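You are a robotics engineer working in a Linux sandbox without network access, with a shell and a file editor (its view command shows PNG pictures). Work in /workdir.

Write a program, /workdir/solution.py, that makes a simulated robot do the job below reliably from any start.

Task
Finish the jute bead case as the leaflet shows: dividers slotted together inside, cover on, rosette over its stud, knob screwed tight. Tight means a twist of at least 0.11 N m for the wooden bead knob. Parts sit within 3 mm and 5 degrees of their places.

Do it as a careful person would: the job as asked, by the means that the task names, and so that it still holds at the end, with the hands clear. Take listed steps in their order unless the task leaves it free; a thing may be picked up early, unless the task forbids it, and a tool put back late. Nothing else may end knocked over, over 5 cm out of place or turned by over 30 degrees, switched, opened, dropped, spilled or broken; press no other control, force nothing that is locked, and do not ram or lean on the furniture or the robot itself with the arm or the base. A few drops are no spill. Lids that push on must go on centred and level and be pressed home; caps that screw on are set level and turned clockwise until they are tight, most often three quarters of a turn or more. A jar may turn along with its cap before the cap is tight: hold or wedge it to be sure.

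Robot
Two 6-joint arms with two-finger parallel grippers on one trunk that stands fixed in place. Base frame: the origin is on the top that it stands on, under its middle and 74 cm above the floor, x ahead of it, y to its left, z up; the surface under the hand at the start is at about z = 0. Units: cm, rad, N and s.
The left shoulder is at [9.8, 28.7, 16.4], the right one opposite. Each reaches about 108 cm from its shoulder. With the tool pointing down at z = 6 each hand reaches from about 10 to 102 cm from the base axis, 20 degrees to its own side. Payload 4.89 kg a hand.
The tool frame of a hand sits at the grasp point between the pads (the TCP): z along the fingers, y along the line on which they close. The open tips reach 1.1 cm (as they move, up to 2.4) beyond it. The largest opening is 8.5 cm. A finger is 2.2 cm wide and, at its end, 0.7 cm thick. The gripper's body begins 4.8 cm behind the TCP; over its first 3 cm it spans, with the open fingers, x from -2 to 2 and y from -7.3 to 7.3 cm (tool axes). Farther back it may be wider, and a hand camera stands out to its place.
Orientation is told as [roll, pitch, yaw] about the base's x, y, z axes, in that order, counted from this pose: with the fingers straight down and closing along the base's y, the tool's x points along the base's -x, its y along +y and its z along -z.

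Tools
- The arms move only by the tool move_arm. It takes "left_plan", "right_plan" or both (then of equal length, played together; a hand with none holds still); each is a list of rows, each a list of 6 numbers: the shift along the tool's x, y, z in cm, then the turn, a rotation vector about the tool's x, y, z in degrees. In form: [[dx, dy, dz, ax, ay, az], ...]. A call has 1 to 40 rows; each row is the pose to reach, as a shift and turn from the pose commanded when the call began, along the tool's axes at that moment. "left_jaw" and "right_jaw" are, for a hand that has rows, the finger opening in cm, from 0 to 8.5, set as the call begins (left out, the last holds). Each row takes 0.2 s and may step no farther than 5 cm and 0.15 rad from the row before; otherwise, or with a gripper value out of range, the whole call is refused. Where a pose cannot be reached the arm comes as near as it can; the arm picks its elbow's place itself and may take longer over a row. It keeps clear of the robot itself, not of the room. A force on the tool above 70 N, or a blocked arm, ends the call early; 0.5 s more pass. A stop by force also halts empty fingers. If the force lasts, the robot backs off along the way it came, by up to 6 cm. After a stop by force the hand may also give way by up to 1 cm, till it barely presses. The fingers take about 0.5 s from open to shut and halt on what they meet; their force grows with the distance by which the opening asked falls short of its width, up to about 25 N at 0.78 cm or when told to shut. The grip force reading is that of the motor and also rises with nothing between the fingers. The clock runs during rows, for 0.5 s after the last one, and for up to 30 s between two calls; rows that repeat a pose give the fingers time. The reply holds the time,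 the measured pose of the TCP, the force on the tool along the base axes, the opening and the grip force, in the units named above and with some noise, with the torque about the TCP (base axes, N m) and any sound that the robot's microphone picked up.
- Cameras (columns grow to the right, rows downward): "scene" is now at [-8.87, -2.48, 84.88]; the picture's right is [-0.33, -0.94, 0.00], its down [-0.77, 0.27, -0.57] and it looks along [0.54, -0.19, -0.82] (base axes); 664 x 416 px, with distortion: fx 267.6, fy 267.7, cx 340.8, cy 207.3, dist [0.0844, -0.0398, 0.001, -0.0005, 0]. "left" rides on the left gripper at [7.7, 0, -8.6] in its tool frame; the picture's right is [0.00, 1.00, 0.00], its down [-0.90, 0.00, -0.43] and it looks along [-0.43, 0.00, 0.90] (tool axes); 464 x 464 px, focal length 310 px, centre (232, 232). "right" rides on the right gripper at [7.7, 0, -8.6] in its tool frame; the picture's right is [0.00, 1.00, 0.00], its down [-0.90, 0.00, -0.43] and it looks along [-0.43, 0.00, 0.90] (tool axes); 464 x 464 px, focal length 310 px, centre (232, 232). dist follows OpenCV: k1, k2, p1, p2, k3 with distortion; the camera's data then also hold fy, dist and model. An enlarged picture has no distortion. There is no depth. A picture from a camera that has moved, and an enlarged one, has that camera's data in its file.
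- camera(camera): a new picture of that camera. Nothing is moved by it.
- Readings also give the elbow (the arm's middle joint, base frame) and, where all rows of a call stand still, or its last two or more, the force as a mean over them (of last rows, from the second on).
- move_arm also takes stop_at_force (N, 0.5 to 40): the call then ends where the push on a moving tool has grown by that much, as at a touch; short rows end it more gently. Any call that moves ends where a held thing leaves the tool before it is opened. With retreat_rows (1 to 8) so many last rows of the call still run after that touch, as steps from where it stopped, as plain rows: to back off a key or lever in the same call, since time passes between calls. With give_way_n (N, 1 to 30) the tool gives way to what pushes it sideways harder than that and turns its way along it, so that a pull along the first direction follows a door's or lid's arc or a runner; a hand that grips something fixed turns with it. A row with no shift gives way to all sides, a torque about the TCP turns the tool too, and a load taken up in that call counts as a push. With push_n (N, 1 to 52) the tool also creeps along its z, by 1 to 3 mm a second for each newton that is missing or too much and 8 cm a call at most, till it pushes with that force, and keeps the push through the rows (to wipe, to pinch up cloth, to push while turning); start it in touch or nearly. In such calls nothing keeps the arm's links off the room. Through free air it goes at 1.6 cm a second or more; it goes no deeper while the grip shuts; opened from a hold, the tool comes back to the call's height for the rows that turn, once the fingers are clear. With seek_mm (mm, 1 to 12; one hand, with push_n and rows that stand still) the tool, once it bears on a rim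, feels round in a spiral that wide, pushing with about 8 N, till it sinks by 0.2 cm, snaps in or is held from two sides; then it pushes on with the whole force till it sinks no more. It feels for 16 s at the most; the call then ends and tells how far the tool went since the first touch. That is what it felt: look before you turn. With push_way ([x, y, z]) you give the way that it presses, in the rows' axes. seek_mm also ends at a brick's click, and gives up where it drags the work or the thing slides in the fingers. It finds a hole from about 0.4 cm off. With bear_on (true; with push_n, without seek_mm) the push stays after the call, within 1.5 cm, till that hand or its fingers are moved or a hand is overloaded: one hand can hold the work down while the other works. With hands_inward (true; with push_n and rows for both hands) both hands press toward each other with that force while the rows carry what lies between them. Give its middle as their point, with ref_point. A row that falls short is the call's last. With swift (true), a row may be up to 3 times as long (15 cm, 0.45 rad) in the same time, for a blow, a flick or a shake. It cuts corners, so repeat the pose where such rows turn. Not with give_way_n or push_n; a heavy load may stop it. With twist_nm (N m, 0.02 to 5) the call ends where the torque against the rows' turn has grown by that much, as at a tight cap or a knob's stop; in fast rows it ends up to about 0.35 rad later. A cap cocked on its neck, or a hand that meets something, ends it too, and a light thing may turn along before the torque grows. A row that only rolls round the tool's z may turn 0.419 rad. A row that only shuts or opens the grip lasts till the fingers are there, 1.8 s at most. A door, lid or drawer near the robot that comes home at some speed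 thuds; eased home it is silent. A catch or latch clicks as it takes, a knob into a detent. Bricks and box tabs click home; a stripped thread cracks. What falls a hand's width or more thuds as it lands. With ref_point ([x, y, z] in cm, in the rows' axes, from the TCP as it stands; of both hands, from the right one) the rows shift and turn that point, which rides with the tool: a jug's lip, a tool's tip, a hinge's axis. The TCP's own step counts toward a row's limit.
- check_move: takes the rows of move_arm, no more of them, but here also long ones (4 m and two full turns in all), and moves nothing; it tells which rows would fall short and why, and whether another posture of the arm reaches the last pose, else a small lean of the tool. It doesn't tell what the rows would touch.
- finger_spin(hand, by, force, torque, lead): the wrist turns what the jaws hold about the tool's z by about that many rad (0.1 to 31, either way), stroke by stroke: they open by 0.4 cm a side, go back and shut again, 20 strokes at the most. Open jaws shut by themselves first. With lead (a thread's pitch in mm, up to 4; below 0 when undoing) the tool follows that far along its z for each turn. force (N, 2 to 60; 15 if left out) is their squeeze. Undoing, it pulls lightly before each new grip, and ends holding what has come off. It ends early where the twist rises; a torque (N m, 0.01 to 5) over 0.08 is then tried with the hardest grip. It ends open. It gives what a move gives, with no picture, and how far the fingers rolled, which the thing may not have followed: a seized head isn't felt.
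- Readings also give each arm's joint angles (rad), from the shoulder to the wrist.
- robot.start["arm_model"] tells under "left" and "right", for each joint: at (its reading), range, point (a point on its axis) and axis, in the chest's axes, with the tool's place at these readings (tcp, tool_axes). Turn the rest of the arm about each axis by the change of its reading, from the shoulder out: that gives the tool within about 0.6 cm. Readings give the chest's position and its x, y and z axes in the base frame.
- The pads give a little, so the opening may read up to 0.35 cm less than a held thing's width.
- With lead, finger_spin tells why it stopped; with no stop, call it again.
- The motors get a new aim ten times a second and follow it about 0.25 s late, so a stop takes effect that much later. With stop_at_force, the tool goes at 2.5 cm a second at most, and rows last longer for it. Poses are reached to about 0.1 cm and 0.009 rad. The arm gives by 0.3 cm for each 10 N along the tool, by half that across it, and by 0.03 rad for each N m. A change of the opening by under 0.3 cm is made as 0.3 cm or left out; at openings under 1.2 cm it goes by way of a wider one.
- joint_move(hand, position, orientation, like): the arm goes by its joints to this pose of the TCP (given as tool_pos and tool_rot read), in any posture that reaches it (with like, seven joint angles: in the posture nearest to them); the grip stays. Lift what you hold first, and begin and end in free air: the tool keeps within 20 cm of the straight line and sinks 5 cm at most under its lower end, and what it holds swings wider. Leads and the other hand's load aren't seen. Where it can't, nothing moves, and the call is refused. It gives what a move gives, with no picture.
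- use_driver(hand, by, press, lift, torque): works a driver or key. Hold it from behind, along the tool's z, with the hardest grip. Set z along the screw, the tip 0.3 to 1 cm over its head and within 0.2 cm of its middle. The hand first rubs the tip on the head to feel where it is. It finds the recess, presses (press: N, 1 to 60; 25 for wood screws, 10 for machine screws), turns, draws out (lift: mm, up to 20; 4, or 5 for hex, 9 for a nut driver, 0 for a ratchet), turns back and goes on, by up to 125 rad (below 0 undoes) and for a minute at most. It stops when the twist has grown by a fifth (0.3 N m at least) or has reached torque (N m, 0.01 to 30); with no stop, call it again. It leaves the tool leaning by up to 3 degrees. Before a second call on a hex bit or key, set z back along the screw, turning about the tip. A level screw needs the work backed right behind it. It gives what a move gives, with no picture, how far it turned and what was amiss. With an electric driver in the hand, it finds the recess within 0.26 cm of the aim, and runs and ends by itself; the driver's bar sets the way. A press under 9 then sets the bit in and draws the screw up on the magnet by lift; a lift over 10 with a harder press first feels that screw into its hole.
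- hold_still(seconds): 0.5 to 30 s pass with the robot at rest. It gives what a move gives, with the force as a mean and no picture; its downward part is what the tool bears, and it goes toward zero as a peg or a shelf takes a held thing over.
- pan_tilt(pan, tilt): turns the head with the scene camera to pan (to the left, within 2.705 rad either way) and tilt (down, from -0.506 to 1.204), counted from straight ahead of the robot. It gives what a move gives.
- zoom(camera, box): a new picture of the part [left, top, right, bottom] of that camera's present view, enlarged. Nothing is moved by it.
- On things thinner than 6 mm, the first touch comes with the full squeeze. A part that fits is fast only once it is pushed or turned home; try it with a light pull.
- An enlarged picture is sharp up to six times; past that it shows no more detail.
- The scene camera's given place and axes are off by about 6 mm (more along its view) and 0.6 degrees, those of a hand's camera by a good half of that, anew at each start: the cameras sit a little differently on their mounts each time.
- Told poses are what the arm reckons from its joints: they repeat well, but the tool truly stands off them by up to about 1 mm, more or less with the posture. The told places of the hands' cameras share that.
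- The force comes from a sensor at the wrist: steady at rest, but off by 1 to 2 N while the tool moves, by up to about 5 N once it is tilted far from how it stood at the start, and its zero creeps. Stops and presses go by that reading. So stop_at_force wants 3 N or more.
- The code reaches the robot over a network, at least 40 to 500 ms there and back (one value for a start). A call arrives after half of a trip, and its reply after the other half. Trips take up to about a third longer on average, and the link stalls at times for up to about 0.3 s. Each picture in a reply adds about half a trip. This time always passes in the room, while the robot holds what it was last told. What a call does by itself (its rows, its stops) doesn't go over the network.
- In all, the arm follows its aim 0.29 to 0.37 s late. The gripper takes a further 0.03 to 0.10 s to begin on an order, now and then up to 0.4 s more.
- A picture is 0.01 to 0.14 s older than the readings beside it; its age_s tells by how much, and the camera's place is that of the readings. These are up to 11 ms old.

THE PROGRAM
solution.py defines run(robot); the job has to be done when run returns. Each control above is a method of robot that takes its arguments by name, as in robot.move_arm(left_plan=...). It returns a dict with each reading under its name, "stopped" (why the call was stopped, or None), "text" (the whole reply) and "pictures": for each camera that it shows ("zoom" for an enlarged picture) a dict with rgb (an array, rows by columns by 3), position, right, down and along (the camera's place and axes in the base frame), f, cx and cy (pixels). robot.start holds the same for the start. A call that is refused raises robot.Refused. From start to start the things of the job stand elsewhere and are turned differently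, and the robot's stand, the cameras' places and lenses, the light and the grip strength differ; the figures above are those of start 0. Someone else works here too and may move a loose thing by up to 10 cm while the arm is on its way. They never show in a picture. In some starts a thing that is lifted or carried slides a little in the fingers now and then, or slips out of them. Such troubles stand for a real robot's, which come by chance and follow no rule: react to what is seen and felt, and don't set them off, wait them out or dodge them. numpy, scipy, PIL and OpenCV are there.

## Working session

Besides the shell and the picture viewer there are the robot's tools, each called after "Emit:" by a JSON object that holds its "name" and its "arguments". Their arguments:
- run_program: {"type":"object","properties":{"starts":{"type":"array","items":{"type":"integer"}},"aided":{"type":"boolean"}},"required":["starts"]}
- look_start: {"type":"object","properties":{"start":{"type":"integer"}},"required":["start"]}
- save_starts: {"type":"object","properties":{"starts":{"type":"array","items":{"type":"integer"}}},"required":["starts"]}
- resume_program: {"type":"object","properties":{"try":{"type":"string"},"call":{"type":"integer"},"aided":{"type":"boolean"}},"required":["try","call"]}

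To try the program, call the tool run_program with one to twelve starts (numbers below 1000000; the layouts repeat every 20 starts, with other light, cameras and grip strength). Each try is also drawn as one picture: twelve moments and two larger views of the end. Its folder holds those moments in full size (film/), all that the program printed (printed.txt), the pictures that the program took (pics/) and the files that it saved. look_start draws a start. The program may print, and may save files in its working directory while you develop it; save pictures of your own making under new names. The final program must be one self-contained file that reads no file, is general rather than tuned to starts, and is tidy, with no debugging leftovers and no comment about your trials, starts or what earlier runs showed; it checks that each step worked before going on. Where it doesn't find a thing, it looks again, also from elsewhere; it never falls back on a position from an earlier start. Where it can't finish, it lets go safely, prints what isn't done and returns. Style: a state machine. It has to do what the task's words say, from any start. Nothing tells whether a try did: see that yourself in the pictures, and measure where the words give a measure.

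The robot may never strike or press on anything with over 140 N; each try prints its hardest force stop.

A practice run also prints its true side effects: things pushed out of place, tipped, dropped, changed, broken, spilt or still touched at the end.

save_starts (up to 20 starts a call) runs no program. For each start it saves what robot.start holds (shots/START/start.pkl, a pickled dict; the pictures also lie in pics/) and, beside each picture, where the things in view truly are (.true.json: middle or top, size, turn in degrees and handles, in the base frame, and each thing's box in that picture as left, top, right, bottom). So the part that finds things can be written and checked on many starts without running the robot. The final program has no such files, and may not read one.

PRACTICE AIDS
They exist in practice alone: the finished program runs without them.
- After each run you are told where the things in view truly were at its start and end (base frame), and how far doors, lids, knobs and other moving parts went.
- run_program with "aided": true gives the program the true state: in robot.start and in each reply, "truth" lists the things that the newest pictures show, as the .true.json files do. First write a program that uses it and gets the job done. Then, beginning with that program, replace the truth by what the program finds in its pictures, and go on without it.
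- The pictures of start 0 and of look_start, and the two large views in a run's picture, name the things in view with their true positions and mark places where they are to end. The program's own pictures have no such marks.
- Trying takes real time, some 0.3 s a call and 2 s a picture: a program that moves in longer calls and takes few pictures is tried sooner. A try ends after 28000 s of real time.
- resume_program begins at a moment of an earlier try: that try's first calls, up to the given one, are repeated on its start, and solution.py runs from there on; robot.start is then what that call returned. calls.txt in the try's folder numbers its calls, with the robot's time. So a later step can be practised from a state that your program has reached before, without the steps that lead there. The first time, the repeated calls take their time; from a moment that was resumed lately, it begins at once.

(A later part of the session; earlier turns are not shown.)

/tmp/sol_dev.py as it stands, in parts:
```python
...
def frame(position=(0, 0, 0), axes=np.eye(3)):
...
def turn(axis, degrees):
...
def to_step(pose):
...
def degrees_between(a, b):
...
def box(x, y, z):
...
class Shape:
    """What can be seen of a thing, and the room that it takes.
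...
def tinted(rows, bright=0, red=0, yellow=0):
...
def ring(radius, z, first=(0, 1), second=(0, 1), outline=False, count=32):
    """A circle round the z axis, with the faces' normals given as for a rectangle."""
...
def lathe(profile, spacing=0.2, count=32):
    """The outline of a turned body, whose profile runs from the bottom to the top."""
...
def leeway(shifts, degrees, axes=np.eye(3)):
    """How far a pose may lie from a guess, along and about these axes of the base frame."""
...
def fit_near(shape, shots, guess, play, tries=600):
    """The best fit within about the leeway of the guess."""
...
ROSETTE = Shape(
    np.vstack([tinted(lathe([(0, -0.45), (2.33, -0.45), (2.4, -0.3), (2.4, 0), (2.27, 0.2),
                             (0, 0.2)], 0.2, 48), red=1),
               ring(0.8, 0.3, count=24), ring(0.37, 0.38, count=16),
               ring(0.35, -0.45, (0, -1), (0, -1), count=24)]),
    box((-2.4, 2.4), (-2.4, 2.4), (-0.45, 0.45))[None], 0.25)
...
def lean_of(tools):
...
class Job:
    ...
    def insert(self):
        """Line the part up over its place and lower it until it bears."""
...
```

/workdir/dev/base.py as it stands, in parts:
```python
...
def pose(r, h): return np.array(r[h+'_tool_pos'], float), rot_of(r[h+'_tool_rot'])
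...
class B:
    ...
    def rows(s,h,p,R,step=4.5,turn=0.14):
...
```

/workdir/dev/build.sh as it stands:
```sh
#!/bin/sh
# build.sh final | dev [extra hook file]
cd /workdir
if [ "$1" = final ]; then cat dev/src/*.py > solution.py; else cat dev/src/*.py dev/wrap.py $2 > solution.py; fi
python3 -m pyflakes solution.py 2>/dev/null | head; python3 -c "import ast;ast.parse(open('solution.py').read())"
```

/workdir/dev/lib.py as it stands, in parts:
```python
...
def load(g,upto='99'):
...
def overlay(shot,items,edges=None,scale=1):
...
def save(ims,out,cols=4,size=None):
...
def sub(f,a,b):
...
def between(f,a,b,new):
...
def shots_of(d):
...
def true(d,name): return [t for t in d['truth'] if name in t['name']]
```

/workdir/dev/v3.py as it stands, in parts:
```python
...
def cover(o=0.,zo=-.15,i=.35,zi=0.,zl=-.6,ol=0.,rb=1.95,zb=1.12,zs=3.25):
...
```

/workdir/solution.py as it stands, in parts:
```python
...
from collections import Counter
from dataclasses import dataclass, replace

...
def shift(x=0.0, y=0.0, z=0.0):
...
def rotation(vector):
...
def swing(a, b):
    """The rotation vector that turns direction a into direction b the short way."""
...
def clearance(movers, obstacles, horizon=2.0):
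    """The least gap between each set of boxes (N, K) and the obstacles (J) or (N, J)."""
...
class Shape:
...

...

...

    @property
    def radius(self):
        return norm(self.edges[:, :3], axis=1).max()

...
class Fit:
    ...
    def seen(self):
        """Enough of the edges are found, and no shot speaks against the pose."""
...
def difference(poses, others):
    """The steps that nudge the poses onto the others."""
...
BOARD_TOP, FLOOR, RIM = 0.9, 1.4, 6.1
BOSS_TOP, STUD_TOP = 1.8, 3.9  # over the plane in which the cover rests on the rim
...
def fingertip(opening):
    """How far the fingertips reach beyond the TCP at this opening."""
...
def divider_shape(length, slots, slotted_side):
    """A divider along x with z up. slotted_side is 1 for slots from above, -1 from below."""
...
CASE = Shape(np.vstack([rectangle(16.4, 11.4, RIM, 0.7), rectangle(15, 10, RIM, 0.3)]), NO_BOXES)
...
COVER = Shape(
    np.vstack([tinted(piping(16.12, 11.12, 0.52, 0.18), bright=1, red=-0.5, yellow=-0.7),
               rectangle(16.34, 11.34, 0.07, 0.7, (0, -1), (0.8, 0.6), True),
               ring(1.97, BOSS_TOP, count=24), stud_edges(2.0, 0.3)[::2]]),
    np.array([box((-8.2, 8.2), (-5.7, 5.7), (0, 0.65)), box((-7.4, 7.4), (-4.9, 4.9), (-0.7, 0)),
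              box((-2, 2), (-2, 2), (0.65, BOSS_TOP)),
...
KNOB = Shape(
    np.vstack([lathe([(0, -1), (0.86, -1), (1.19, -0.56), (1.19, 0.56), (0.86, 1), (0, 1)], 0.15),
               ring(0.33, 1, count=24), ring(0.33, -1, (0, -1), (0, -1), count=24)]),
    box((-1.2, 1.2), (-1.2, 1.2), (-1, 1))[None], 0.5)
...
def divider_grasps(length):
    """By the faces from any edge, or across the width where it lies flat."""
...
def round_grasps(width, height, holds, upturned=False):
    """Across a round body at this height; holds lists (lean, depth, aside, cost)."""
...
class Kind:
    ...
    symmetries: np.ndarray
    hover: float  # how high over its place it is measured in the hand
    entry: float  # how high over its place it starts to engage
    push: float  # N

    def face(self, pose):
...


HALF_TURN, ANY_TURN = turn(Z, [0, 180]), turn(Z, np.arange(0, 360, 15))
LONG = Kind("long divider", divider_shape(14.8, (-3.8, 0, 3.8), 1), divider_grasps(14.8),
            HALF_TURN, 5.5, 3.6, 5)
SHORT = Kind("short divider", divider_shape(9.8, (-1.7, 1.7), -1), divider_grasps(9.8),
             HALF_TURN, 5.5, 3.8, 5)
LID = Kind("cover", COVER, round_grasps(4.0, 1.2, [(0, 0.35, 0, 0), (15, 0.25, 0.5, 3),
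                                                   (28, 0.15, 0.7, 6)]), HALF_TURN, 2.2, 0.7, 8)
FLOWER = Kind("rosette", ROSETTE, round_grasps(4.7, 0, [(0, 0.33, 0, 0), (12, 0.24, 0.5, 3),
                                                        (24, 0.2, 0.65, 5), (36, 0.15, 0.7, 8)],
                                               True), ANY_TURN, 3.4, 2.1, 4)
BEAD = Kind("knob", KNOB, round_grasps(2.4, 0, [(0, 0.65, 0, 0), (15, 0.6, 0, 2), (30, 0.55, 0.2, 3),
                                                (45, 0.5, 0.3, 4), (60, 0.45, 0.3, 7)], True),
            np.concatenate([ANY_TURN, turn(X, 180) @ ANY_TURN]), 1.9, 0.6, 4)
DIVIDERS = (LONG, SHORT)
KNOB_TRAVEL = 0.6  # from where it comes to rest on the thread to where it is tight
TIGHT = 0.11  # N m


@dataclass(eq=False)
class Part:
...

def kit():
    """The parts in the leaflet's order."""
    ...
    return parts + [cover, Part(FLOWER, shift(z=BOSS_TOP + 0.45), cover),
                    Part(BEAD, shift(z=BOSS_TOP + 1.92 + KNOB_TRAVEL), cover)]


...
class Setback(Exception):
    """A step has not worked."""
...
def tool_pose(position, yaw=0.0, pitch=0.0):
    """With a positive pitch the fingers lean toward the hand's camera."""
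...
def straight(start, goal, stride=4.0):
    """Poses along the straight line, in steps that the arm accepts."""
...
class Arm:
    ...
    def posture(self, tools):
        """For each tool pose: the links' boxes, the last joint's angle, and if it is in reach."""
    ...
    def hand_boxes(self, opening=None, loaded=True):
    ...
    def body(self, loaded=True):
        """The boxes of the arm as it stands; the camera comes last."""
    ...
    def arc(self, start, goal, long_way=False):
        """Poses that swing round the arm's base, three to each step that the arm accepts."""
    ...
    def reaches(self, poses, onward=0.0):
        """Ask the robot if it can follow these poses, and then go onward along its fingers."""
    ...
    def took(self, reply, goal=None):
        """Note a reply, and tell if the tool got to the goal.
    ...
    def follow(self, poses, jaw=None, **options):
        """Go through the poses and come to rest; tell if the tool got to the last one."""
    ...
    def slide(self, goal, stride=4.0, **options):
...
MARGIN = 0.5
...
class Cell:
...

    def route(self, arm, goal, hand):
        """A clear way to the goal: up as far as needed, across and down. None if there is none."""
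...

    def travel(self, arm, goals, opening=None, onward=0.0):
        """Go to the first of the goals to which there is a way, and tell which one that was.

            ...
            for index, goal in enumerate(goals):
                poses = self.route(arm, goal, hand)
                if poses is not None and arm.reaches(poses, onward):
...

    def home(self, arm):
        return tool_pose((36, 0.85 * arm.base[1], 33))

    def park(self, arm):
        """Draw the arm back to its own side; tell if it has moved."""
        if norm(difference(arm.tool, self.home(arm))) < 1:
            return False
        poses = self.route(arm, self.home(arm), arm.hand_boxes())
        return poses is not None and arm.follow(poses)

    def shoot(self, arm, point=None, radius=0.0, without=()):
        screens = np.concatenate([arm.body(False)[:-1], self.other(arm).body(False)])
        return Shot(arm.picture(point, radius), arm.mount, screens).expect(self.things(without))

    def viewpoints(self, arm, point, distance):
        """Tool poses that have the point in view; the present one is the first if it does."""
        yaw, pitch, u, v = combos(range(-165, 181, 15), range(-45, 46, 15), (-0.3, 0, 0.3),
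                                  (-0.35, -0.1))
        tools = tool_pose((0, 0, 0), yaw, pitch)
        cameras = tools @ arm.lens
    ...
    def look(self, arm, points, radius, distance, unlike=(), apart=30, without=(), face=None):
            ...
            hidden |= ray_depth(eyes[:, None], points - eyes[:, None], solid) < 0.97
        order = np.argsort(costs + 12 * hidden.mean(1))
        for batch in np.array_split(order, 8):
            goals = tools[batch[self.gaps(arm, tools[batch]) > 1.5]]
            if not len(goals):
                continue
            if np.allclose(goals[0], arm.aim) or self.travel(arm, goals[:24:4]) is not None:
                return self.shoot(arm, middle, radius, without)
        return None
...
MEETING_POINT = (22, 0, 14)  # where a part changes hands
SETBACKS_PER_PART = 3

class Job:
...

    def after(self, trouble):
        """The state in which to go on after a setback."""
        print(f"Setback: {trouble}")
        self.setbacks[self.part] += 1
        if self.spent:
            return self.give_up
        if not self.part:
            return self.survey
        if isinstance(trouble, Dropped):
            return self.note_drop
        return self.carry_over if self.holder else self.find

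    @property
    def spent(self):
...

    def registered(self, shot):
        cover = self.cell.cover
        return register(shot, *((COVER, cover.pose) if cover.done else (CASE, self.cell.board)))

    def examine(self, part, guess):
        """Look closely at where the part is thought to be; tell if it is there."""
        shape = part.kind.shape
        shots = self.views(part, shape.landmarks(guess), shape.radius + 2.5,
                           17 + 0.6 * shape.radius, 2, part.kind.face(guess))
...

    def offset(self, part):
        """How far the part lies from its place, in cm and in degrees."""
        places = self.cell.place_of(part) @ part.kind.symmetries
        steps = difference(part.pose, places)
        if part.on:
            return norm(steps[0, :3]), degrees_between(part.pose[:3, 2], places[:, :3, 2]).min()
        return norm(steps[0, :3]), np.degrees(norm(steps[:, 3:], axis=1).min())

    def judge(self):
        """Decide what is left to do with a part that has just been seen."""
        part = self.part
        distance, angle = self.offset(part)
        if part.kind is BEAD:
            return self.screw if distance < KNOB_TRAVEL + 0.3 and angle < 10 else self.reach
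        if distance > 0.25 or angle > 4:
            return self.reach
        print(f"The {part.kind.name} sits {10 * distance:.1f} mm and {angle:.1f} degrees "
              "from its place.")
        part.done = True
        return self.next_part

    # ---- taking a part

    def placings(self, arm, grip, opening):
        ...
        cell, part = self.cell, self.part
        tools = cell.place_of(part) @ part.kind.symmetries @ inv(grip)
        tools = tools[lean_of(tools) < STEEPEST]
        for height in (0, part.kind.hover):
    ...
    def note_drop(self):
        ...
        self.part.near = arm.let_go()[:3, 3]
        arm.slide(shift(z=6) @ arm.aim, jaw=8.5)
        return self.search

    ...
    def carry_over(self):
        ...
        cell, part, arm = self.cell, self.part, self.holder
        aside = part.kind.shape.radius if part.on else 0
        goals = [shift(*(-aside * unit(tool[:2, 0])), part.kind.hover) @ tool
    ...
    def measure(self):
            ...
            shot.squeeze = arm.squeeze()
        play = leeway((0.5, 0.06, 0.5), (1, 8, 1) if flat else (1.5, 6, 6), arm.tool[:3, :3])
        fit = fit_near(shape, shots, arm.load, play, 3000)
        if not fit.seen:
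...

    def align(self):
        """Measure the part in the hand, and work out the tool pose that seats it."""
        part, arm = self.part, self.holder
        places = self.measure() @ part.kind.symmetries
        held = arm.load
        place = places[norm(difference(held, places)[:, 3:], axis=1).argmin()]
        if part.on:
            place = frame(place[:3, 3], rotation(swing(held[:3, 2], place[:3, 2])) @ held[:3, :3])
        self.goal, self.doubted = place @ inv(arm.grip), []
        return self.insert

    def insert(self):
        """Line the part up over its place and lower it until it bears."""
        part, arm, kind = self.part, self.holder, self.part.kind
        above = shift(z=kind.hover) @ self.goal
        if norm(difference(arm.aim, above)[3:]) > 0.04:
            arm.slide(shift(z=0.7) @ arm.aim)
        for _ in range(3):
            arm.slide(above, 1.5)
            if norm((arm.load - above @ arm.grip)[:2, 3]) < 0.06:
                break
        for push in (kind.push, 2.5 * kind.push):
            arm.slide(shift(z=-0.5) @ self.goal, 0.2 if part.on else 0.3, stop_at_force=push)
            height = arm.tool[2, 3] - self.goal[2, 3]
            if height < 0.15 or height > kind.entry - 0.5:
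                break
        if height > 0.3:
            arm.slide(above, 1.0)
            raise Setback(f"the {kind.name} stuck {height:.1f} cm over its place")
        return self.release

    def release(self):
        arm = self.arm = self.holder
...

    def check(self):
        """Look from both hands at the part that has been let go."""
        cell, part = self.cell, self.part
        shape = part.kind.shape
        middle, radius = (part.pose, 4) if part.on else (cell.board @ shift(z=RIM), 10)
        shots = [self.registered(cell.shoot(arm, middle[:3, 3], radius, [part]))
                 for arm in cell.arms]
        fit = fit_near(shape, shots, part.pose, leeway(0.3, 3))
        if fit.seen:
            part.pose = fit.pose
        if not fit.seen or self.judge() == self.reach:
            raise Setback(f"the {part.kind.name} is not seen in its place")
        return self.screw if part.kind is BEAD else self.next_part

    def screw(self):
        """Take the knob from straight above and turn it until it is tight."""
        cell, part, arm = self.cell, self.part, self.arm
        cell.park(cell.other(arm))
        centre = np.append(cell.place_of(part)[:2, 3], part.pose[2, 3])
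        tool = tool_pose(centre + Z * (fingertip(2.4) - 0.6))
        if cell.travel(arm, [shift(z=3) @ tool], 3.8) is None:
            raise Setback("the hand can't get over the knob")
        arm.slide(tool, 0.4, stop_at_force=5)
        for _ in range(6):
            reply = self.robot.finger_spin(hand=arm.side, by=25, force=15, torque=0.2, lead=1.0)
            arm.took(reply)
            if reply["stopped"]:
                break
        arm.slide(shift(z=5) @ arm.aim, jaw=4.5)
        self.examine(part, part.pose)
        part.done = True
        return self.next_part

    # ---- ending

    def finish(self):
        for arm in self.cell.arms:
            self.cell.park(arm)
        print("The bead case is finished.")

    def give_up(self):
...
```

View /workdir/pics/a.png

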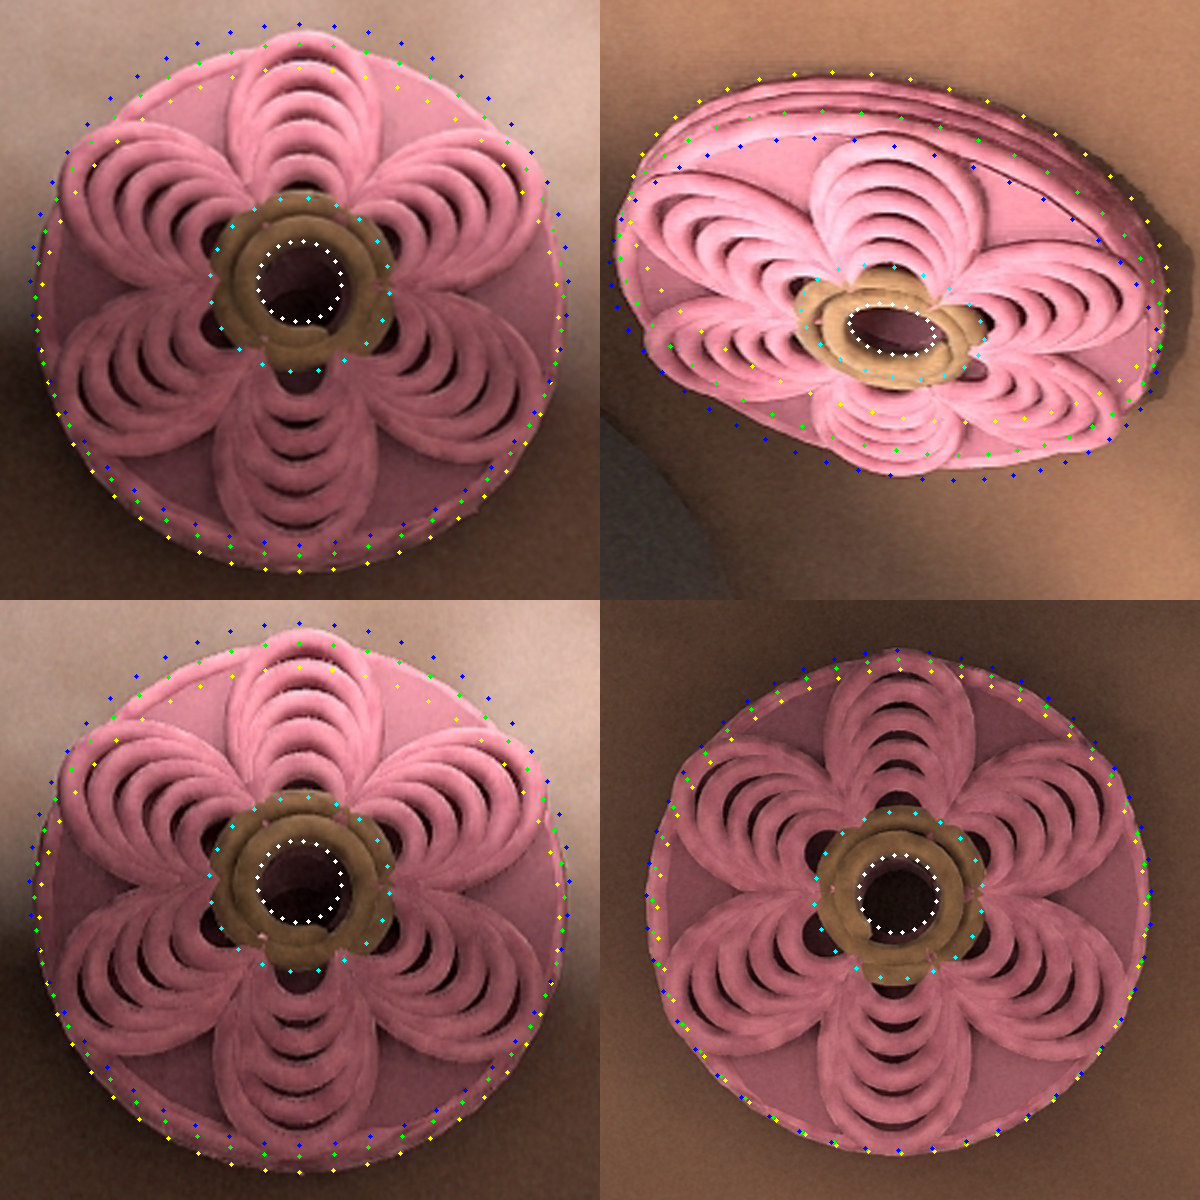

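```bash
cd /workdir && python3 - <<'E'
import sys; sys.path.insert(0,'dev')
from lib import sub,between
sub('20','''            outward = np.einsum("kij,kj,ki->k", axes, rows[:, 6:9] + rows[:, 9:12], across)
''','''            outward = np.where(rows[:, 12:13] > 0, rows[:, 6:9] + rows[:, 9:12],
                               np.cross(rows[:, 3:6], rows[:, 6:9]))
            outward = np.einsum("kij,kj,ki->k", axes, outward, across)
''')
between('30','ROSETTE = Shape(','KNOB = Shape(','''ROSETTE = Shape(
    np.vstack([tinted(lathe([(0, -0.45), (2.3, -0.45), (2.39, -0.33), (2.39, 0), (2.28, 0.13),
                             (0, 0.13)], 0.2, 48), red=1),
               tinted(ring(0.82, 0.28), red=-1, yellow=1),
               tinted(ring(0.39, 0.36, count=20), red=0.3, yellow=-1),
               ring(0.35, -0.45, (0, -1), (0, -1), count=20)]),
    box((-2.4, 2.4), (-2.4, 2.4), (-0.45, 0.45))[None], 0.25, 0.05)
''')
E
cat > dev/r3.py <<'E'
import sys; sys.path.insert(0,'dev')
import lib,pickle,cv2
lib.load(globals())
D=pickle.load(open('/tmp/ros.pkl','rb'))
ims=[]
for i in (39,41,42,43,44,46):
    d=D[i]; shots=lib.shots_of(d); t=lib.true(d,'rosette')[0]
    if i==46:
        tool=d['tool']
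        for s in shots: s.squeeze=tool@np.diag([1,d['width']/4.7,1,1])@inv(tool)
        print('width',d['width'],'lean',lean_of(tool),'grip',to_step(d['grip']))
        f=fit_near(ROSETTE,shots,tool@d['grip'],leeway((0.5,0.06,0.5),(1.5,25,6),tool[:3,:3]),3000)
        print('in tool',to_step(inv(tool)@f.pose), (inv(tool)@f.pose)[:3,2])
        fl=f
    else:
        f=fit_near(ROSETTE,shots,frame(t['centre']),leeway(0.3,12),1500)
        fl=fit_near(ROSETTE,shots,f.pose@turn(X,180),leeway(0.3,5),1500)
    print(i,f.pose[:3,3]-t['centre'],'tilt %.1f'%degrees_between(f.pose[:3,2],Z),t['tilt'],'sup %.2f sc %.0f flipped %.0f'%(f.support,f.score,fl.score))
    if i in(39,43,46): ims+=[lib.overlay(s,[(ROSETTE,f.pose)]) for s in shots]
lib.save(ims,'pics/a.png',3)
E
python3 dev/r3.py; grep -A12 'f44' runs/016_start8/log.txt | cut -c1-200
```

```text
39 [-0.02   0.075  0.111] tilt 11.4 17 sup 0.50 sc 49 flipped 37
41 [ 0.051  0.103 -0.003] tilt 2.8 0 sup 0.58 sc 20 flipped 19
42 [0.026 0.106 0.037] tilt 3.3 0 sup 0.54 sc 52 flipped 41
43 [0.012 0.095 0.02 ] tilt 2.6 0 sup 0.56 sc 55 flipped 40
44 [0.067 0.064 0.061] tilt 2.7 0 sup 0.57 sc 29 flipped 22
width 4.29 lean 36.383169922195215 grip [-0.737 -0.008  2.013 -0.653  2.44  -0.208]
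in tool [-0.744  0.006  2.009 -0.518  1.858 -0.341] [ 0.941  0.017 -0.337]
46 [-0.031 -0.003  0.042] tilt 34.0 37 sup 0.52 sc 42 flipped 42
   #233 f44 close rosette x1 sup 0.54 [47]/[88] sc 24 [ 15.46 -34.94   0.5 ] tilt 1.7 yaw -0.2  ERR [ 0.06  0.06 -0.  ] true tilt 0 yaw 179
[carry_over] rosette #237 t=381.6 cpu=38
   #238 check right hand would fall short: row 13 (row 13: the arm would meet the other arm; short by 0.7 cm and 0.0 rad; no
   #239 check right hand would fall short: row 13 (row 13: the arm would meet the other arm; short by 5.1 cm and 0.0 rad; no
   #240 check right hand would fall short: row 13 (row 13: the arm would meet the other arm; short by 4.7 cm and 0.0 rad; no
[align] rosette #242 t=388.8 cpu=38
   #247 f45 measure stud x1 sup 0.00 [0]/[0] UNSEEN sc 0 [32.5   0.75  7.61] tilt 0.2 yaw 90.1  ERR [ 0.1   0.25 -0.09] true tilt 0 yaw -90
   #247 f46 measure rosette x2 sup 0.32 [27 23]/[87 69] UNSEEN sc 14 [32.47  3.16 11.51] tilt 4.6 yaw 60.0  ERR [-0.03 -0.04  0.01] true tilt 37 yaw -125
Setback: the rosette is not seen in the hand
[give_up] rosette #247 t=393.8 cpu=40
Not done: rosette, knob
```

View /workdir/pics/a.png

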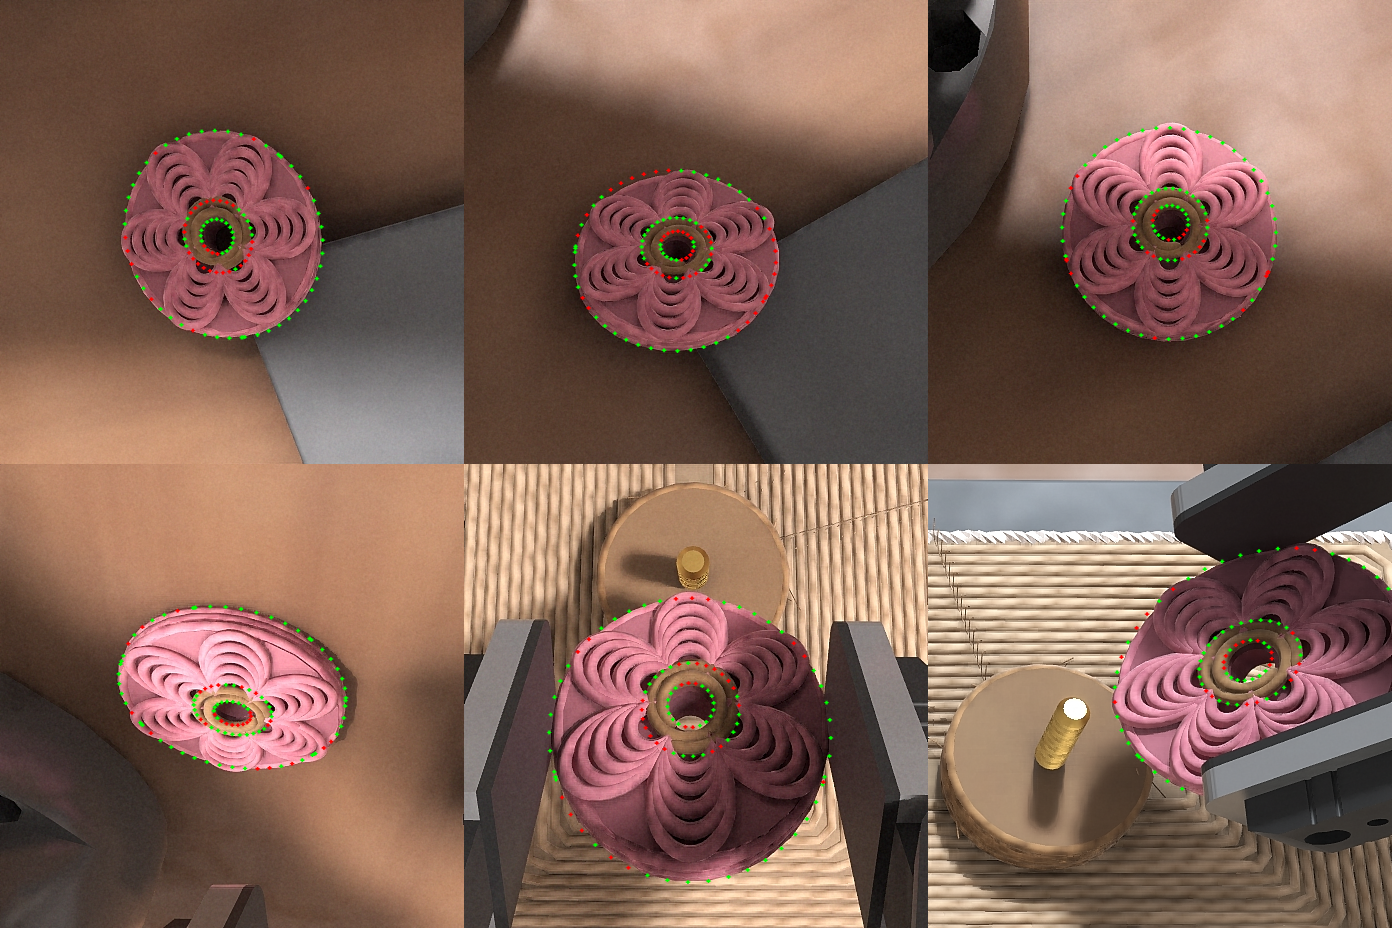

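```bash
cd /workdir && for r in 009 010 011; do echo == $r; ls runs/${r}_start1 | tr '\n' ' '; grep -iE 'spin|twist|torque' runs/${r}_start1/printed.txt | cut -c1-330 | tail -14; done; cat dev/ex9.py | tail -30; cat dev/ex10.py | tail -30
```

```text
== 009
calls.txt film film.png log.pkl log.txt pics printed.txt solution.py == 010
calls.txt film film.png log.txt pics printed.txt solution.py == 011
calls.txt film film.png log.pkl log.txt pics printed.txt solution.py def run(robot):
    b=B(robot); h='right'
    b.r=robot.hold_still(seconds=0.5)
    for tq in (0.12,0.2,0.3,0.4,0.5):
        b.r=robot.move_arm(right_plan=[[0]*6]*4,right_jaw=0); t0=b.r['right_torque']
        rows=[[0,0,0,0,0,1.5*k] for k in range(1,31)]
        b.r=robot.move_arm(right_plan=rows,twist_nm=tq); say(tq,t0,b.r['right_torque'],b.r['right_tool_rot'],extra(b.r),[(x['name'],x['centre'],x['yaw']) for x in b.r['truth'] if 'knob' in x['name'] or 'cover' in x['name']])
        b.r=robot.hold_still(seconds=0.5); say(b.r['right_torque'])
        b.r=robot.move_arm(right_plan=[[0]*6]*3,right_jaw=3.5)
        say('   truth',[(x['name'][:9],x['centre'],x['yaw'],x['tilt'],x['size']) for x in c]); return c
    def pic(h,tag,zs=()):
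        r=robot.camera(camera=h); b.r['truth']=r.get('truth'); p=r['pictures'][h]; log.append((tag,h,dict(b.r),p))
        for Q,s in zs: log.append((tag+'z',h,dict(b.r),zoomat(b,h,p,Q,s)))
    h='right'
    b.go(h,[38,-20,36],yawR(0)); b.go('left',[36,25,32],yawR(0))
    C=[32.5,-4.5,6.1]
    for yaw in (0,90,-90):
        b.go(h,*view(C,yaw,20,10,0.1)); pic(h,'case')
    K=[40.2,-46,1.15]
    b.go(h,[38,-40,20],yawR(0))
    for yaw,pitch in ((0,25),(0,0),(90,0),(-90,0),(-45,25),(-90,-25)):
        b.go(h,*view(K,yaw,16,pitch,0.1)); pic(h,'knob',[(K,78)])
    b.go(h,[38,-30,25],yawR(0))
    G=[34,14,27]
    b.go('left',[34,14,22],yawR(90)); b.go(h,*view(G,90,32,-64.5,0.1))
    for w in (8.5,4.4,2.0,0.3):
        b.go('left',[34,14,22],yawR(90),jaw=w,hold=3); pic(h,'grip',[([34,14,25],170)])
    b.go('left',[34,14,22],yawR(0),jaw=2); pic(h,'grip',[([34,14,25],170)])
    b.go(h,[38,-30,25],yawR(0))
    h='left'
    for s,d in (((32.5,9),(19,12)),((32.5,20),(20,26))):
        b.go(h,[*s,12],yawR(0),jaw=2); b.go(h,[*s,5.5],yawR(0),step=2); b.go(h,[*s,5.5],yawR(0),jaw=0,hold=3); b.go(h,[*s,12],yawR(0))
        R=Rot.from_euler('y',25,degrees=True).as_matrix()@yawR(90)
        b.go(h,[*d,12],R); b.go(h,[*d,5.2],R,step=2); b.go(h,[*d,5.2],R,jaw=5,hold=3); b.go(h,[*d,16],R); b.go(h,[*d,16],yawR(90)); pic(h,'flat')
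        c=min(tr('card'),key=lambda x:math.hypot(x['centre'][0]-d[0],x['centre'][1]-d[1]))
        p=c['centre']; R=yawR(c['yaw']%180)
        b.go(h,[p[0],p[1],8],R,jaw=5); b.go(h,[p[0],p[1],c['foot_top_z'][0]+2.35],R,step=1,stop_at_force=5); q,_=pose(b.r,h); b.go(h,q,R,jaw=0,hold=4); pic(h,'pinch'); say(extra(b.r))
        b.go(h,q+[0,0,8],R); pic(h,'pinch'); tr('card'); b.go(h,q+[0,0,.2],R); b.go(h,q+[0,0,.2],R,jaw=5,hold=2); b.go(h,q+[0,0,12],R); pic(h,'pinch'); tr('card')
    pickle.dump(log,open('log.pkl','wb'))
```

```bash
cd /workdir && cut -c1-420 runs/010_start1/log.txt | head -20; echo; grep -iE 'spin|twist' runs/009_start1/log.txt | cut -c1-500 | tail -6; tail -22 runs/009_start1/solution.py | cut -c1-260
```

```text
0.12 [-0.01, 0.03, 0.0] [-0.01, 0.08, -0.04] [-0.003, -0.01, 0.225] ['stopped in row 4 (right hand): the torque grew by the amount asked; the commanded pose is now the measured one'] [('bead case cover', [32.5, 0.6, 7.7], -91.0), ('wooden bead knob', [32.5, 0.6, 9.8], 68.0)]
[0.03, 0.05, -0.01]
0.2 [0.05, 0.13, 0.01] [-0.04, 0.12, -0.04] [-0.002, -0.011, -0.087] ['stopped in row 14 (right hand): the torque grew by the amount asked; the commanded pose is now the measured one'] [('bead case cover', [32.5, 0.5, 7.7], -90.0), ('wooden bead knob', [32.5, 0.5, 9.8], 68.0)]
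[-0.03, 0.08, -0.03]
0.3 [-0.05, 0.09, -0.01] [-0.08, 0.1, -0.04] [-0.002, -0.01, -0.123] ['stopped in row 4 (right hand): the torque grew by the amount asked; the commanded pose is now the measured one'] [('bead case cover', [32.5, 0.5, 7.7], -91.0), ('wooden bead knob', [32.5, 0.5, 9.8], 68.0)]
[-0.11, 0.12, -0.01]
0.4 [-0.13, 0.08, 0.02] [0.0, 0.13, 0.2] [0.002, -0.009, -0.895] [] [('bead case cover', [32.5, 0.5, 7.7], -91.0), ('wooden bead knob', [32.5, 0.5, 9.8], 66.0)]
[0.01, 0.1, 0.18]
0.5 [0.09, 0.06, -0.01] [0.0, 0.15, 0.12] [0.007, -0.005, -1.686] [] [('bead case cover', [32.5, 0.5, 7.7], -91.0), ('wooden bead knob', [32.5, 0.5, 9.8], 65.0)]
[0.0, 0.12, 0.11]

357.9 [32.45, 0.47, 11.78] [0.002, 0.0, -0.461] 3.52 the twist at the wrist rose to the torque asked for ['fingers rolled: 1.414', 'strokes: 3', 'stopped: the twist at the wrist rose to the torque asked for']
    b.go(h,[30,-22,16],R,jaw=6.5); b.go(h,p+[1,0,6],R); pic(h,'ros')
    b.go(h,p,R,step=2); b.go(h,p,R,jaw=0,hold=3); pic(h,'ros',[(tip,150)]); tr('ros')
    b.go(h,p+[1,0,3],R,step=2); R2=toolR(0,47-0); b.go(h,[32.5,-21,6],R2); pic(h,'ros'); x=tr('ros')
    b.go(h,[32.5,-21,1.5],R2,step=.5,stop_at_force=4); tr('ros')
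    p,R=pose(b.r,h); b.go(h,p,R,jaw=6.5,hold=2); b.go(h,p+[0,0,6],R); pic(h,'ros'); x=tr('ros')
    c=x['centre']; b.go(h,[c[0],c[1],8],yawR(0)); b.go(h,[c[0],c[1],3.25],yawR(0),step=2); b.go(h,[c[0],c[1],3.25],yawR(0),jaw=0,hold=3)
    b.go(h,[c[0],c[1],14],yawR(0)); pic(h,'ros',[([c[0],c[1],12],160)]); tr('ros')
    b.go(h,[32.5,.5,13],yawR(0)); pic(h,'ros',[([32.5,.5,10.8],160)]); tr('ros')
    # underside
    b.go(h,[32.5,.5,24],toolR(90,-50)); p,R=view([32.5,2,22.5],-90,17,-65,0.1); b.go('left',p+[0,5,0],R); b.go('left',p,R); pic('left','under',[([32.5,2,22.5],130)]); b.go('left',p+[0,8,0],R)
    b.go(h,[32.5,.5,13],yawR(0))
    b.go(h,[32.5,.5,9.8],yawR(0),step=.3,stop_at_force=4); pic(h,'ros'); tr('ros'); say(extra(b.r))
    p,R=pose(b.r,h); b.go(h,p,R,jaw=6.5,hold=2); b.go(h,[32.5,.5,16],R); pic(h,'ros',[([32.5,.5,9],120)]); tr('ros')
    b.go(h,[21.7,-12.9,16],yawR(0),jaw=4); b.go(h,[21.7,-12.9,3.7],yawR(0),step=2); b.go(h,[21.7,-12.9,3.7],yawR(0),jaw=0,hold=3); pic(h,'knob',[([21.7,-12.9,2],110)])
    b.go(h,[21.7,-12.9,16],yawR(0)); tr('knob')
    b.go(h,[32.5,.5,24],toolR(90,-50)); p,R=view([32.5,2,22.5],-90,17,-65,0.1); b.go('left',p,R); pic('left','under',[([32.5,2,22.5],80)]); b.go('left',p+[0,18,0],R)
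    b.go(h,[32.5,.5,13.6],yawR(0)); pic(h,'knob',[([32.5,.5,11],110)]); tr('knob')
    b.go(h,[32.5,.5,10.5],yawR(0),step=.2,stop_at_force=4); pic(h,'knob',[([32.5,.5,10],110)]); tr('knob'); say(extra(b.r))
    for i in range(3):
        b.r=robot.finger_spin(hand=h,by=25,force=15,torque=0.16,lead=1.0); say(b.r['t'],b.r['right_tool_pos'],b.r['right_tool_rot'],b.r['right_gripper_width'],b.r['stopped'],extra(b.r)); pic(h,'knob'); tr('knob')
        if b.r['stopped'] or 'twist' in b.r['text']: break
    pickle.dump(log,open('log.pkl','wb'))
```

```bash
cd /workdir && python3 - <<'E'
import sys; sys.path.insert(0,'dev')
from lib import sub,between
sub('30','''    box((-2.4, 2.4), (-2.4, 2.4), (-0.45, 0.45))[None], 0.25, 0.05)''','''    turn(Z, [0, 45, 90, 135]) @ box((-2.4, 2.4), (-1, 1), (-0.45, 0.45)), 0.25, 0.05)''')
sub('30','''    hover: float  # how high over its place it is measured in the hand
    entry: float  # how high over its place it starts to engage
    push: float  # N
''','''    hover: float  # how high over its seat it is measured in the hand
    entry: float  # how high over its seat it starts to engage
    caught: float  # how high over its seat it may be let go
    push: float  # N
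    thread: float = 0.0  # how far it is screwed down from its seat to its place
''')
between('30','HALF_TURN, ANY_TURN =','TIGHT =','''HALF_TURN, ANY_TURN = turn(Z, [0, 180]), turn(Z, np.arange(0, 360, 15))
LONG = Kind("long divider", divider_shape(14.8, (-3.8, 0, 3.8), 1), divider_grasps(14.8),
            HALF_TURN, hover=5.5, entry=3.6, caught=0.3, push=5)
SHORT = Kind("short divider", divider_shape(9.8, (-1.7, 1.7), -1), divider_grasps(9.8),
             HALF_TURN, hover=5.5, entry=3.8, caught=0.3, push=5)
LID = Kind("cover", COVER,
           round_grasps(4.0, 1.2, [(0, 0.35, 0, 0), (15, 0.25, 0.5, 3), (28, 0.15, 0.7, 6)]),
           HALF_TURN, hover=2.2, entry=0.9, caught=0.55, push=8)
FLOWER = Kind("rosette", ROSETTE,
              round_grasps(4.7, 0, [(0, 0.33, 0, 0), (12, 0.24, 0.5, 3), (24, 0.2, 0.65, 5),
                                    (36, 0.15, 0.7, 8)], True),
              ANY_TURN, hover=3.4, entry=2.1, caught=1.0, push=4)
BEAD = Kind("knob", KNOB,
            round_grasps(2.4, 0, [(0, 0.65, 0, 0), (15, 0.6, 0, 2), (30, 0.55, 0.2, 3),
                                  (45, 0.5, 0.3, 4), (60, 0.45, 0.3, 7)], True),
            np.concatenate([ANY_TURN, turn(X, 180) @ ANY_TURN]),
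            hover=1.9, entry=0.6, caught=0.3, push=4, thread=0.6)
DIVIDERS = (LONG, SHORT)
''')
sub('30','TIGHT = 0.11  # N m','TWIST = 0.16  # N m, with a margin over the 0.11 that counts as tight')
sub('30','Part(BEAD, shift(z=BOSS_TOP + 1.92 + KNOB_TRAVEL), cover)','Part(BEAD, shift(z=BOSS_TOP + 1.92), cover)')

between('50','    def route(self','    def travel(','''    def route(self, arm, start, goal, hand):
        """A clear way to the goal: up as far as needed, across and down. None if there is none."""
        ends = np.array([start, goal])
        near = norm(ends[1, :2, 3] - ends[0, :2, 3]) < 4
        tight = min(self.gaps(arm, ends, hand).min() - 0.1, MARGIN)
        bottoms = lowest(ends[:, None] @ hand)
        heights = np.maximum(bottoms.min(), [0] * int(near) + [LOW_THINGS, 11.5, 17, 24, 31])
        for height, long_way in itertools.product(np.unique(heights), (False, True)):
            up, over = shift(z=np.maximum(height - bottoms, 0)) @ ends
            rise, fall = straight(start, up), straight(over, goal)
            across = arm.arc(up, over, long_way)
            poses = np.concatenate([rise, across, fall])
            if np.abs(np.diff(arm.posture(poses)[1])).max() > 1:
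                continue
            if (self.gaps(arm, across, hand).min() > (tight if near else MARGIN)
                    and self.gaps(arm, np.concatenate([rise, fall]), hand).min() > tight):
                return np.concatenate([rise, rise[-1:], across[2::3], [over], fall])
        return None

''')
sub('50','poses = self.route(arm, goal, hand)','poses = self.route(arm, arm.aim, goal, hand)')
between('50','    def home(self','    def shoot(','''    def park(self, arm):
        """Draw the arm back to its own side, if need be sideways first; tell if it has moved."""
        home, hand = tool_pose((36, 0.85 * arm.base[1], 33)), arm.hand_boxes()
        if norm(difference(arm.tool, home)) < 1:
            return False
        tight = min(self.gaps(arm, arm.aim[None])[0] - 0.1, MARGIN)
        ways = [0 * Y, np.sign(arm.base[1]) * Y, -arm.aim[:3, 2], -X, X]
        for distance, way in itertools.product((8, 16), ways):
            escape = straight(arm.aim, frame(distance * way) @ arm.aim, 2)
            if self.gaps(arm, escape).min() > tight:
                onward = self.route(arm, escape[-1], home, hand)
                if onward is not None and arm.reaches(np.concatenate([escape, onward])):
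                    return arm.follow(np.concatenate([escape, onward]))
        return False

''')
sub('50','''        order = np.argsort(costs + 12 * hidden.mean(1))
        for batch in np.array_split(order, 8):
            goals = tools[batch[self.gaps(arm, tools[batch]) > 1.5]]
''','''        order = np.argsort(costs + 12 * hidden.mean(1))
        other = self.other(arm)
        leeway_of_other = np.concatenate(shift(z=[-6, 3] if other.part else [0])[:, None] @ other.body())
        for batch in np.array_split(order, 8):
            goals = tools[batch[self.gaps(arm, tools[batch]) > 1.5]]
            goals = goals[clearance(goals[:, None] @ arm.hand_boxes(), leeway_of_other, 4) > 3]
''')

# job
sub('70','SETBACKS_PER_PART = 3','SETBACKS_PER_PART = 6')
between('70','    def after(self','    @property\n    def spent','''    def after(self, trouble):
        """The state in which to go on after a setback."""
        print(f"Setback: {trouble}")
        self.setbacks[self.part] += 1
        if isinstance(trouble, Dropped):
            return self.note_drop
        if self.spent:
            return self.give_up
        if not self.part:
            return self.survey
        return self.carry_over if self.holder else self.find

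''')
between('70','    def registered(self','    def examine(','''    def registered(self, shot):
        """The shot, with its camera's pose corrected by the case or by the cover on it."""
        cell = self.cell
        if cell.cover.done:
            return register(shot, COVER, cell.cover.pose)
        return shot if self.part is cell.cover else register(shot, CASE, cell.board)

''')
between('70','    def offset(self','    # ---- taking a part','''    def offset(self, part):
        """How far the part lies from its place, in cm and in degrees."""
        place = nearest_place(part, part.pose, self.cell.place_of(part))
        step = difference(part.pose, place)
        return norm(step[:3]), np.degrees(norm(step[3:]))

    def judge(self):
        """Decide what is left to do with a part that has just been seen."""
        part = self.part
        distance, angle = self.offset(part)
        if part.kind is BEAD:
            return self.screw if distance < BEAD.thread + 0.3 and angle < 15 else self.reach
        return self.tick_off if distance < 0.25 and angle < (8 if part.on else 4) else self.reach

    def tick_off(self):
        part = self.part
        distance, angle = self.offset(part)
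        print(f"The {part.kind.name} is seen {10 * distance:.1f} mm and {angle:.1f} degrees "
              "from its place.")
        part.pose, part.done = nearest_place(part, part.pose, self.cell.place_of(part)), True
        return self.next_part

''')
sub('30','''def kit():''','''def nearest_place(part, pose, place):
    """The place, turned as far toward the pose as the part's symmetry allows."""
    places = place @ part.kind.symmetries
    place = places[norm(difference(pose, places)[:, 3:], axis=1).argmin()]
    if part.on:
        return frame(place[:3, 3], rotation(swing(pose[:3, 2], place[:3, 2])) @ pose[:3, :3])
    return place


def kit():''')
sub('70','''        tools = cell.place_of(part) @ part.kind.symmetries @ inv(grip)
''','''        tools = shift(z=part.kind.thread) @ cell.place_of(part) @ part.kind.symmetries @ inv(grip)
''')
sub('70','aside = part.kind.shape.radius if part.on else 0','aside = part.kind.shape.radius + 0.8 if part.on else 0')
sub('70','''        play = leeway((0.5, 0.06, 0.5), (1, 8, 1) if flat else (1.5, 6, 6), arm.tool[:3, :3])
''','''        turns = (1, 8, 1) if flat else (2, 20, 3) if part.on else (1.5, 6, 6)
        play = leeway((0.5, 0.06, 0.5), turns, arm.tool[:3, :3])
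''')
between('70','    def align(self','    def release(self','''    def align(self):
        """Measure the part in the hand, and work out the tool pose that seats it."""
        part, arm = self.part, self.holder
        place = self.measure()
        seat = shift(z=part.kind.thread) @ nearest_place(part, arm.load, place)
        self.goal, self.doubted = seat @ inv(arm.grip), []
        if norm(difference(arm.aim, self.goal)[3:]) > 0.17:
            raise Setback(f"the {part.kind.name} has turned in the hand")
        return self.insert

    def insert(self):
        """Line the part up over its seat and lower it until it bears."""
        part, arm, kind = self.part, self.holder, self.part.kind
        above = shift(z=kind.hover) @ self.goal
        if norm(difference(arm.aim, above)[3:]) > 0.04:
            arm.slide(shift(z=0.7) @ arm.aim)
        for _ in range(3):
            arm.slide(above, 1.5)
            if norm((arm.load - above @ arm.grip)[:2, 3]) < 0.06:
                break
        for push in (kind.push, 2.5 * kind.push):
            arm.slide(shift(z=-0.5) @ self.goal, 0.2 if part.on else 0.3, stop_at_force=push)
            height = arm.tool[2, 3] - self.goal[2, 3]
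            if height < 0.15 or height > kind.entry - 0.4:
                break
        if height > kind.caught:
            arm.slide(above, 1.0)
            raise Setback(f"the {kind.name} stuck {height:.1f} cm over its seat")
        return self.release

''')
between('70','    def check(self',None,'''    def check(self):
        """Look from both hands at the part that has been let go."""
        cell, part = self.cell, self.part
        shape = part.kind.shape
        middle, radius = (part.pose, 4) if part.on else (cell.board @ shift(z=RIM), 10)
        shots = [self.registered(cell.shoot(arm, middle[:3, 3], radius, [part]))
                 for arm in cell.arms]
        fit = fit_near(shape, shots, part.pose, leeway(0.3, 3))
        if fit.seen:
            part.pose = fit.pose
        if not fit.seen or self.judge() == self.reach:
            raise Setback(f"the {part.kind.name} is not seen in its place")
        return self.judge

    def screw(self):
        """Take the knob from straight above and turn it until it is tight."""
        cell, part = self.cell, self.part
        centre = np.append(cell.place_of(part)[:2, 3], part.pose[2, 3])
        tool = tool_pose(centre + Z * (fingertip(2.4) - 0.6))
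        for arm in cell.nearest_first(centre):
            cell.park(cell.other(arm))
            if cell.travel(arm, [shift(z=3) @ tool], 3.8, 3) is not None:
                break
        else:
            raise Setback("no hand can get over the knob")
        arm.slide(tool, 0.4, stop_at_force=5)
        for _ in range(4):
            reply = self.robot.finger_spin(hand=arm.side, by=25, force=15, torque=TWIST, lead=1.0)
            arm.took(reply)
            if reply["stopped"]:
                break
        arm.set_jaw(4.0)
        arm.slide(shift(z=5) @ arm.aim, 2.0)
        if not self.examine(part, cell.place_of(part)) or self.offset(part)[0] > 0.25:
            raise Setback("the knob is not seen all the way down")
        if "rose to the torque" not in (reply["stopped"] or ""):
            raise Setback("the knob is not tight yet")
        print(f"The knob has been tightened to {TWIST} N m.")
        return self.tick_off

    # ---- ending

    def give_up(self):
        """Put down what is held, as long as that is possible."""
        if self.holder and self.setbacks[self.part] < SETBACKS_PER_PART + 3:
            return self.set_down
        return self.finish

    def finish(self):
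        """Draw both hands back, and tell how far the job has got."""
        left = ", ".join(part.kind.name for part in self.cell.parts if not part.done)
        print(f"Not done: {left}." if left else "The bead case is finished.")
        for arm in self.cell.arms * 2:
            with suppress(Setback, self.robot.Refused):
                self.cell.park(arm)


def run(robot):
    Job(robot).run()
''')
sub('70','''        arm.slide(shift(z=6) @ arm.aim, jaw=8.5)
        return self.search''','''        arm.slide(shift(z=6) @ arm.aim, jaw=8.5)
        return self.give_up if self.spent else self.search''')
sub('10','from dataclasses','from contextlib import suppress\nfrom dataclasses')
E
dev/build.sh dev; grep -n KNOB_TRAVEL solution.py
```

```text
(no output)
```

Emit:
{"name": "run_program", "arguments": {"starts": [8,2], "aided": true}}

```text
start 8: the program ran to its end; ended at 1381 s after 978 calls; force stops 0; side effects: none; picture: runs/017_start8/film.png
truly, at the start (base frame, cm): long card divider middle [32.5, 14.0, 2.8], turned 0.0 degrees; long card divider middle [32.5, 19.5, 2.8], turned 0.0 degrees; short card divider middle [32.5, 25.0, 2.8], turned 0.0 degrees; short card divider middle [32.5, 30.5, 2.8], turned 0.0 degrees; short card divider middle [32.5, 36.0, 2.8], turned 0.0 degrees; bead case cover middle [36.5, -20.4, 3.2], turned -63.0 degrees; pierced rosette middle [20.7, -38.2, 1.1], turned 170.0 degrees; wooden bead knob middle [19.2, -19.7, 1.1], turned 82.0 degrees; bead case leaflet middle [59.8, -4.4, 13.3], turned -90.0 degrees; jute bead case middle [32.5, 0.5, 3.5], turned -90.0 degrees; project board middle [32.5, 0.5, 1.4], turned -90.0 degrees
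truly, at the end (base frame, cm): bead case cover middle [32.5, 0.5, 7.7], turned -89.0 degrees; pierced rosette middle [32.6, 0.4, 8.3], turned -178.0 degrees; wooden bead knob middle [32.5, 0.5, 9.8], turned 76.0 degrees
setbacks 7 | Not done: knob.

start 2: the program ran to its end; ended at 494 s after 239 calls; force stops 0; side effects: none; picture: runs/017_start2/film.png
truly, at the start (base frame, cm): long card divider middle [32.5, 9.0, 2.8], turned 0.0 degrees; long card divider middle [32.5, 14.5, 2.8], turned 0.0 degrees; short card divider middle [32.5, 20.0, 2.8], turned 0.0 degrees; short card divider middle [32.5, 25.5, 2.8], turned 0.0 degrees; short card divider middle [32.5, 31.0, 2.8], turned 0.0 degrees; bead case cover middle [32.5, -26.0, 3.2], turned -90.0 degrees; pierced rosette middle [21.3, -38.6, 1.3], turned -51.0 degrees; wooden bead knob middle [19.1, -29.5, 1.1], turned 86.0 degrees; bead case leaflet middle [59.3, -6.5, 13.3], turned -100.0 degrees; jute bead case middle [32.5, -4.5, 3.5], turned -90.0 degrees
truly, at the end (base frame, cm): long card divider middle [34.1, -4.6, 3.3], turned -90.0 degrees; long card divider middle [30.7, -4.5, 3.3], turned -90.0 degrees; short card divider middle [32.4, -8.3, 3.3], turned 0.0 degrees; short card divider middle [32.4, -4.6, 3.3], turned -1.0 degrees; short card divider middle [32.4, -0.7, 3.3], turned 0.0 degrees; bead case cover middle [32.5, -4.5, 7.7], turned -90.0 degrees; pierced rosette middle [17.3, -8.0, 0.5], turned -64.0 degrees; jute bead case middle [32.4, -4.5, 3.5], turned -90.0 degrees; bead case leaflet middle [59.3, -6.5, 13.3], turned -100.0 degrees
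setbacks 7 | Not done: rosette, knob.
```

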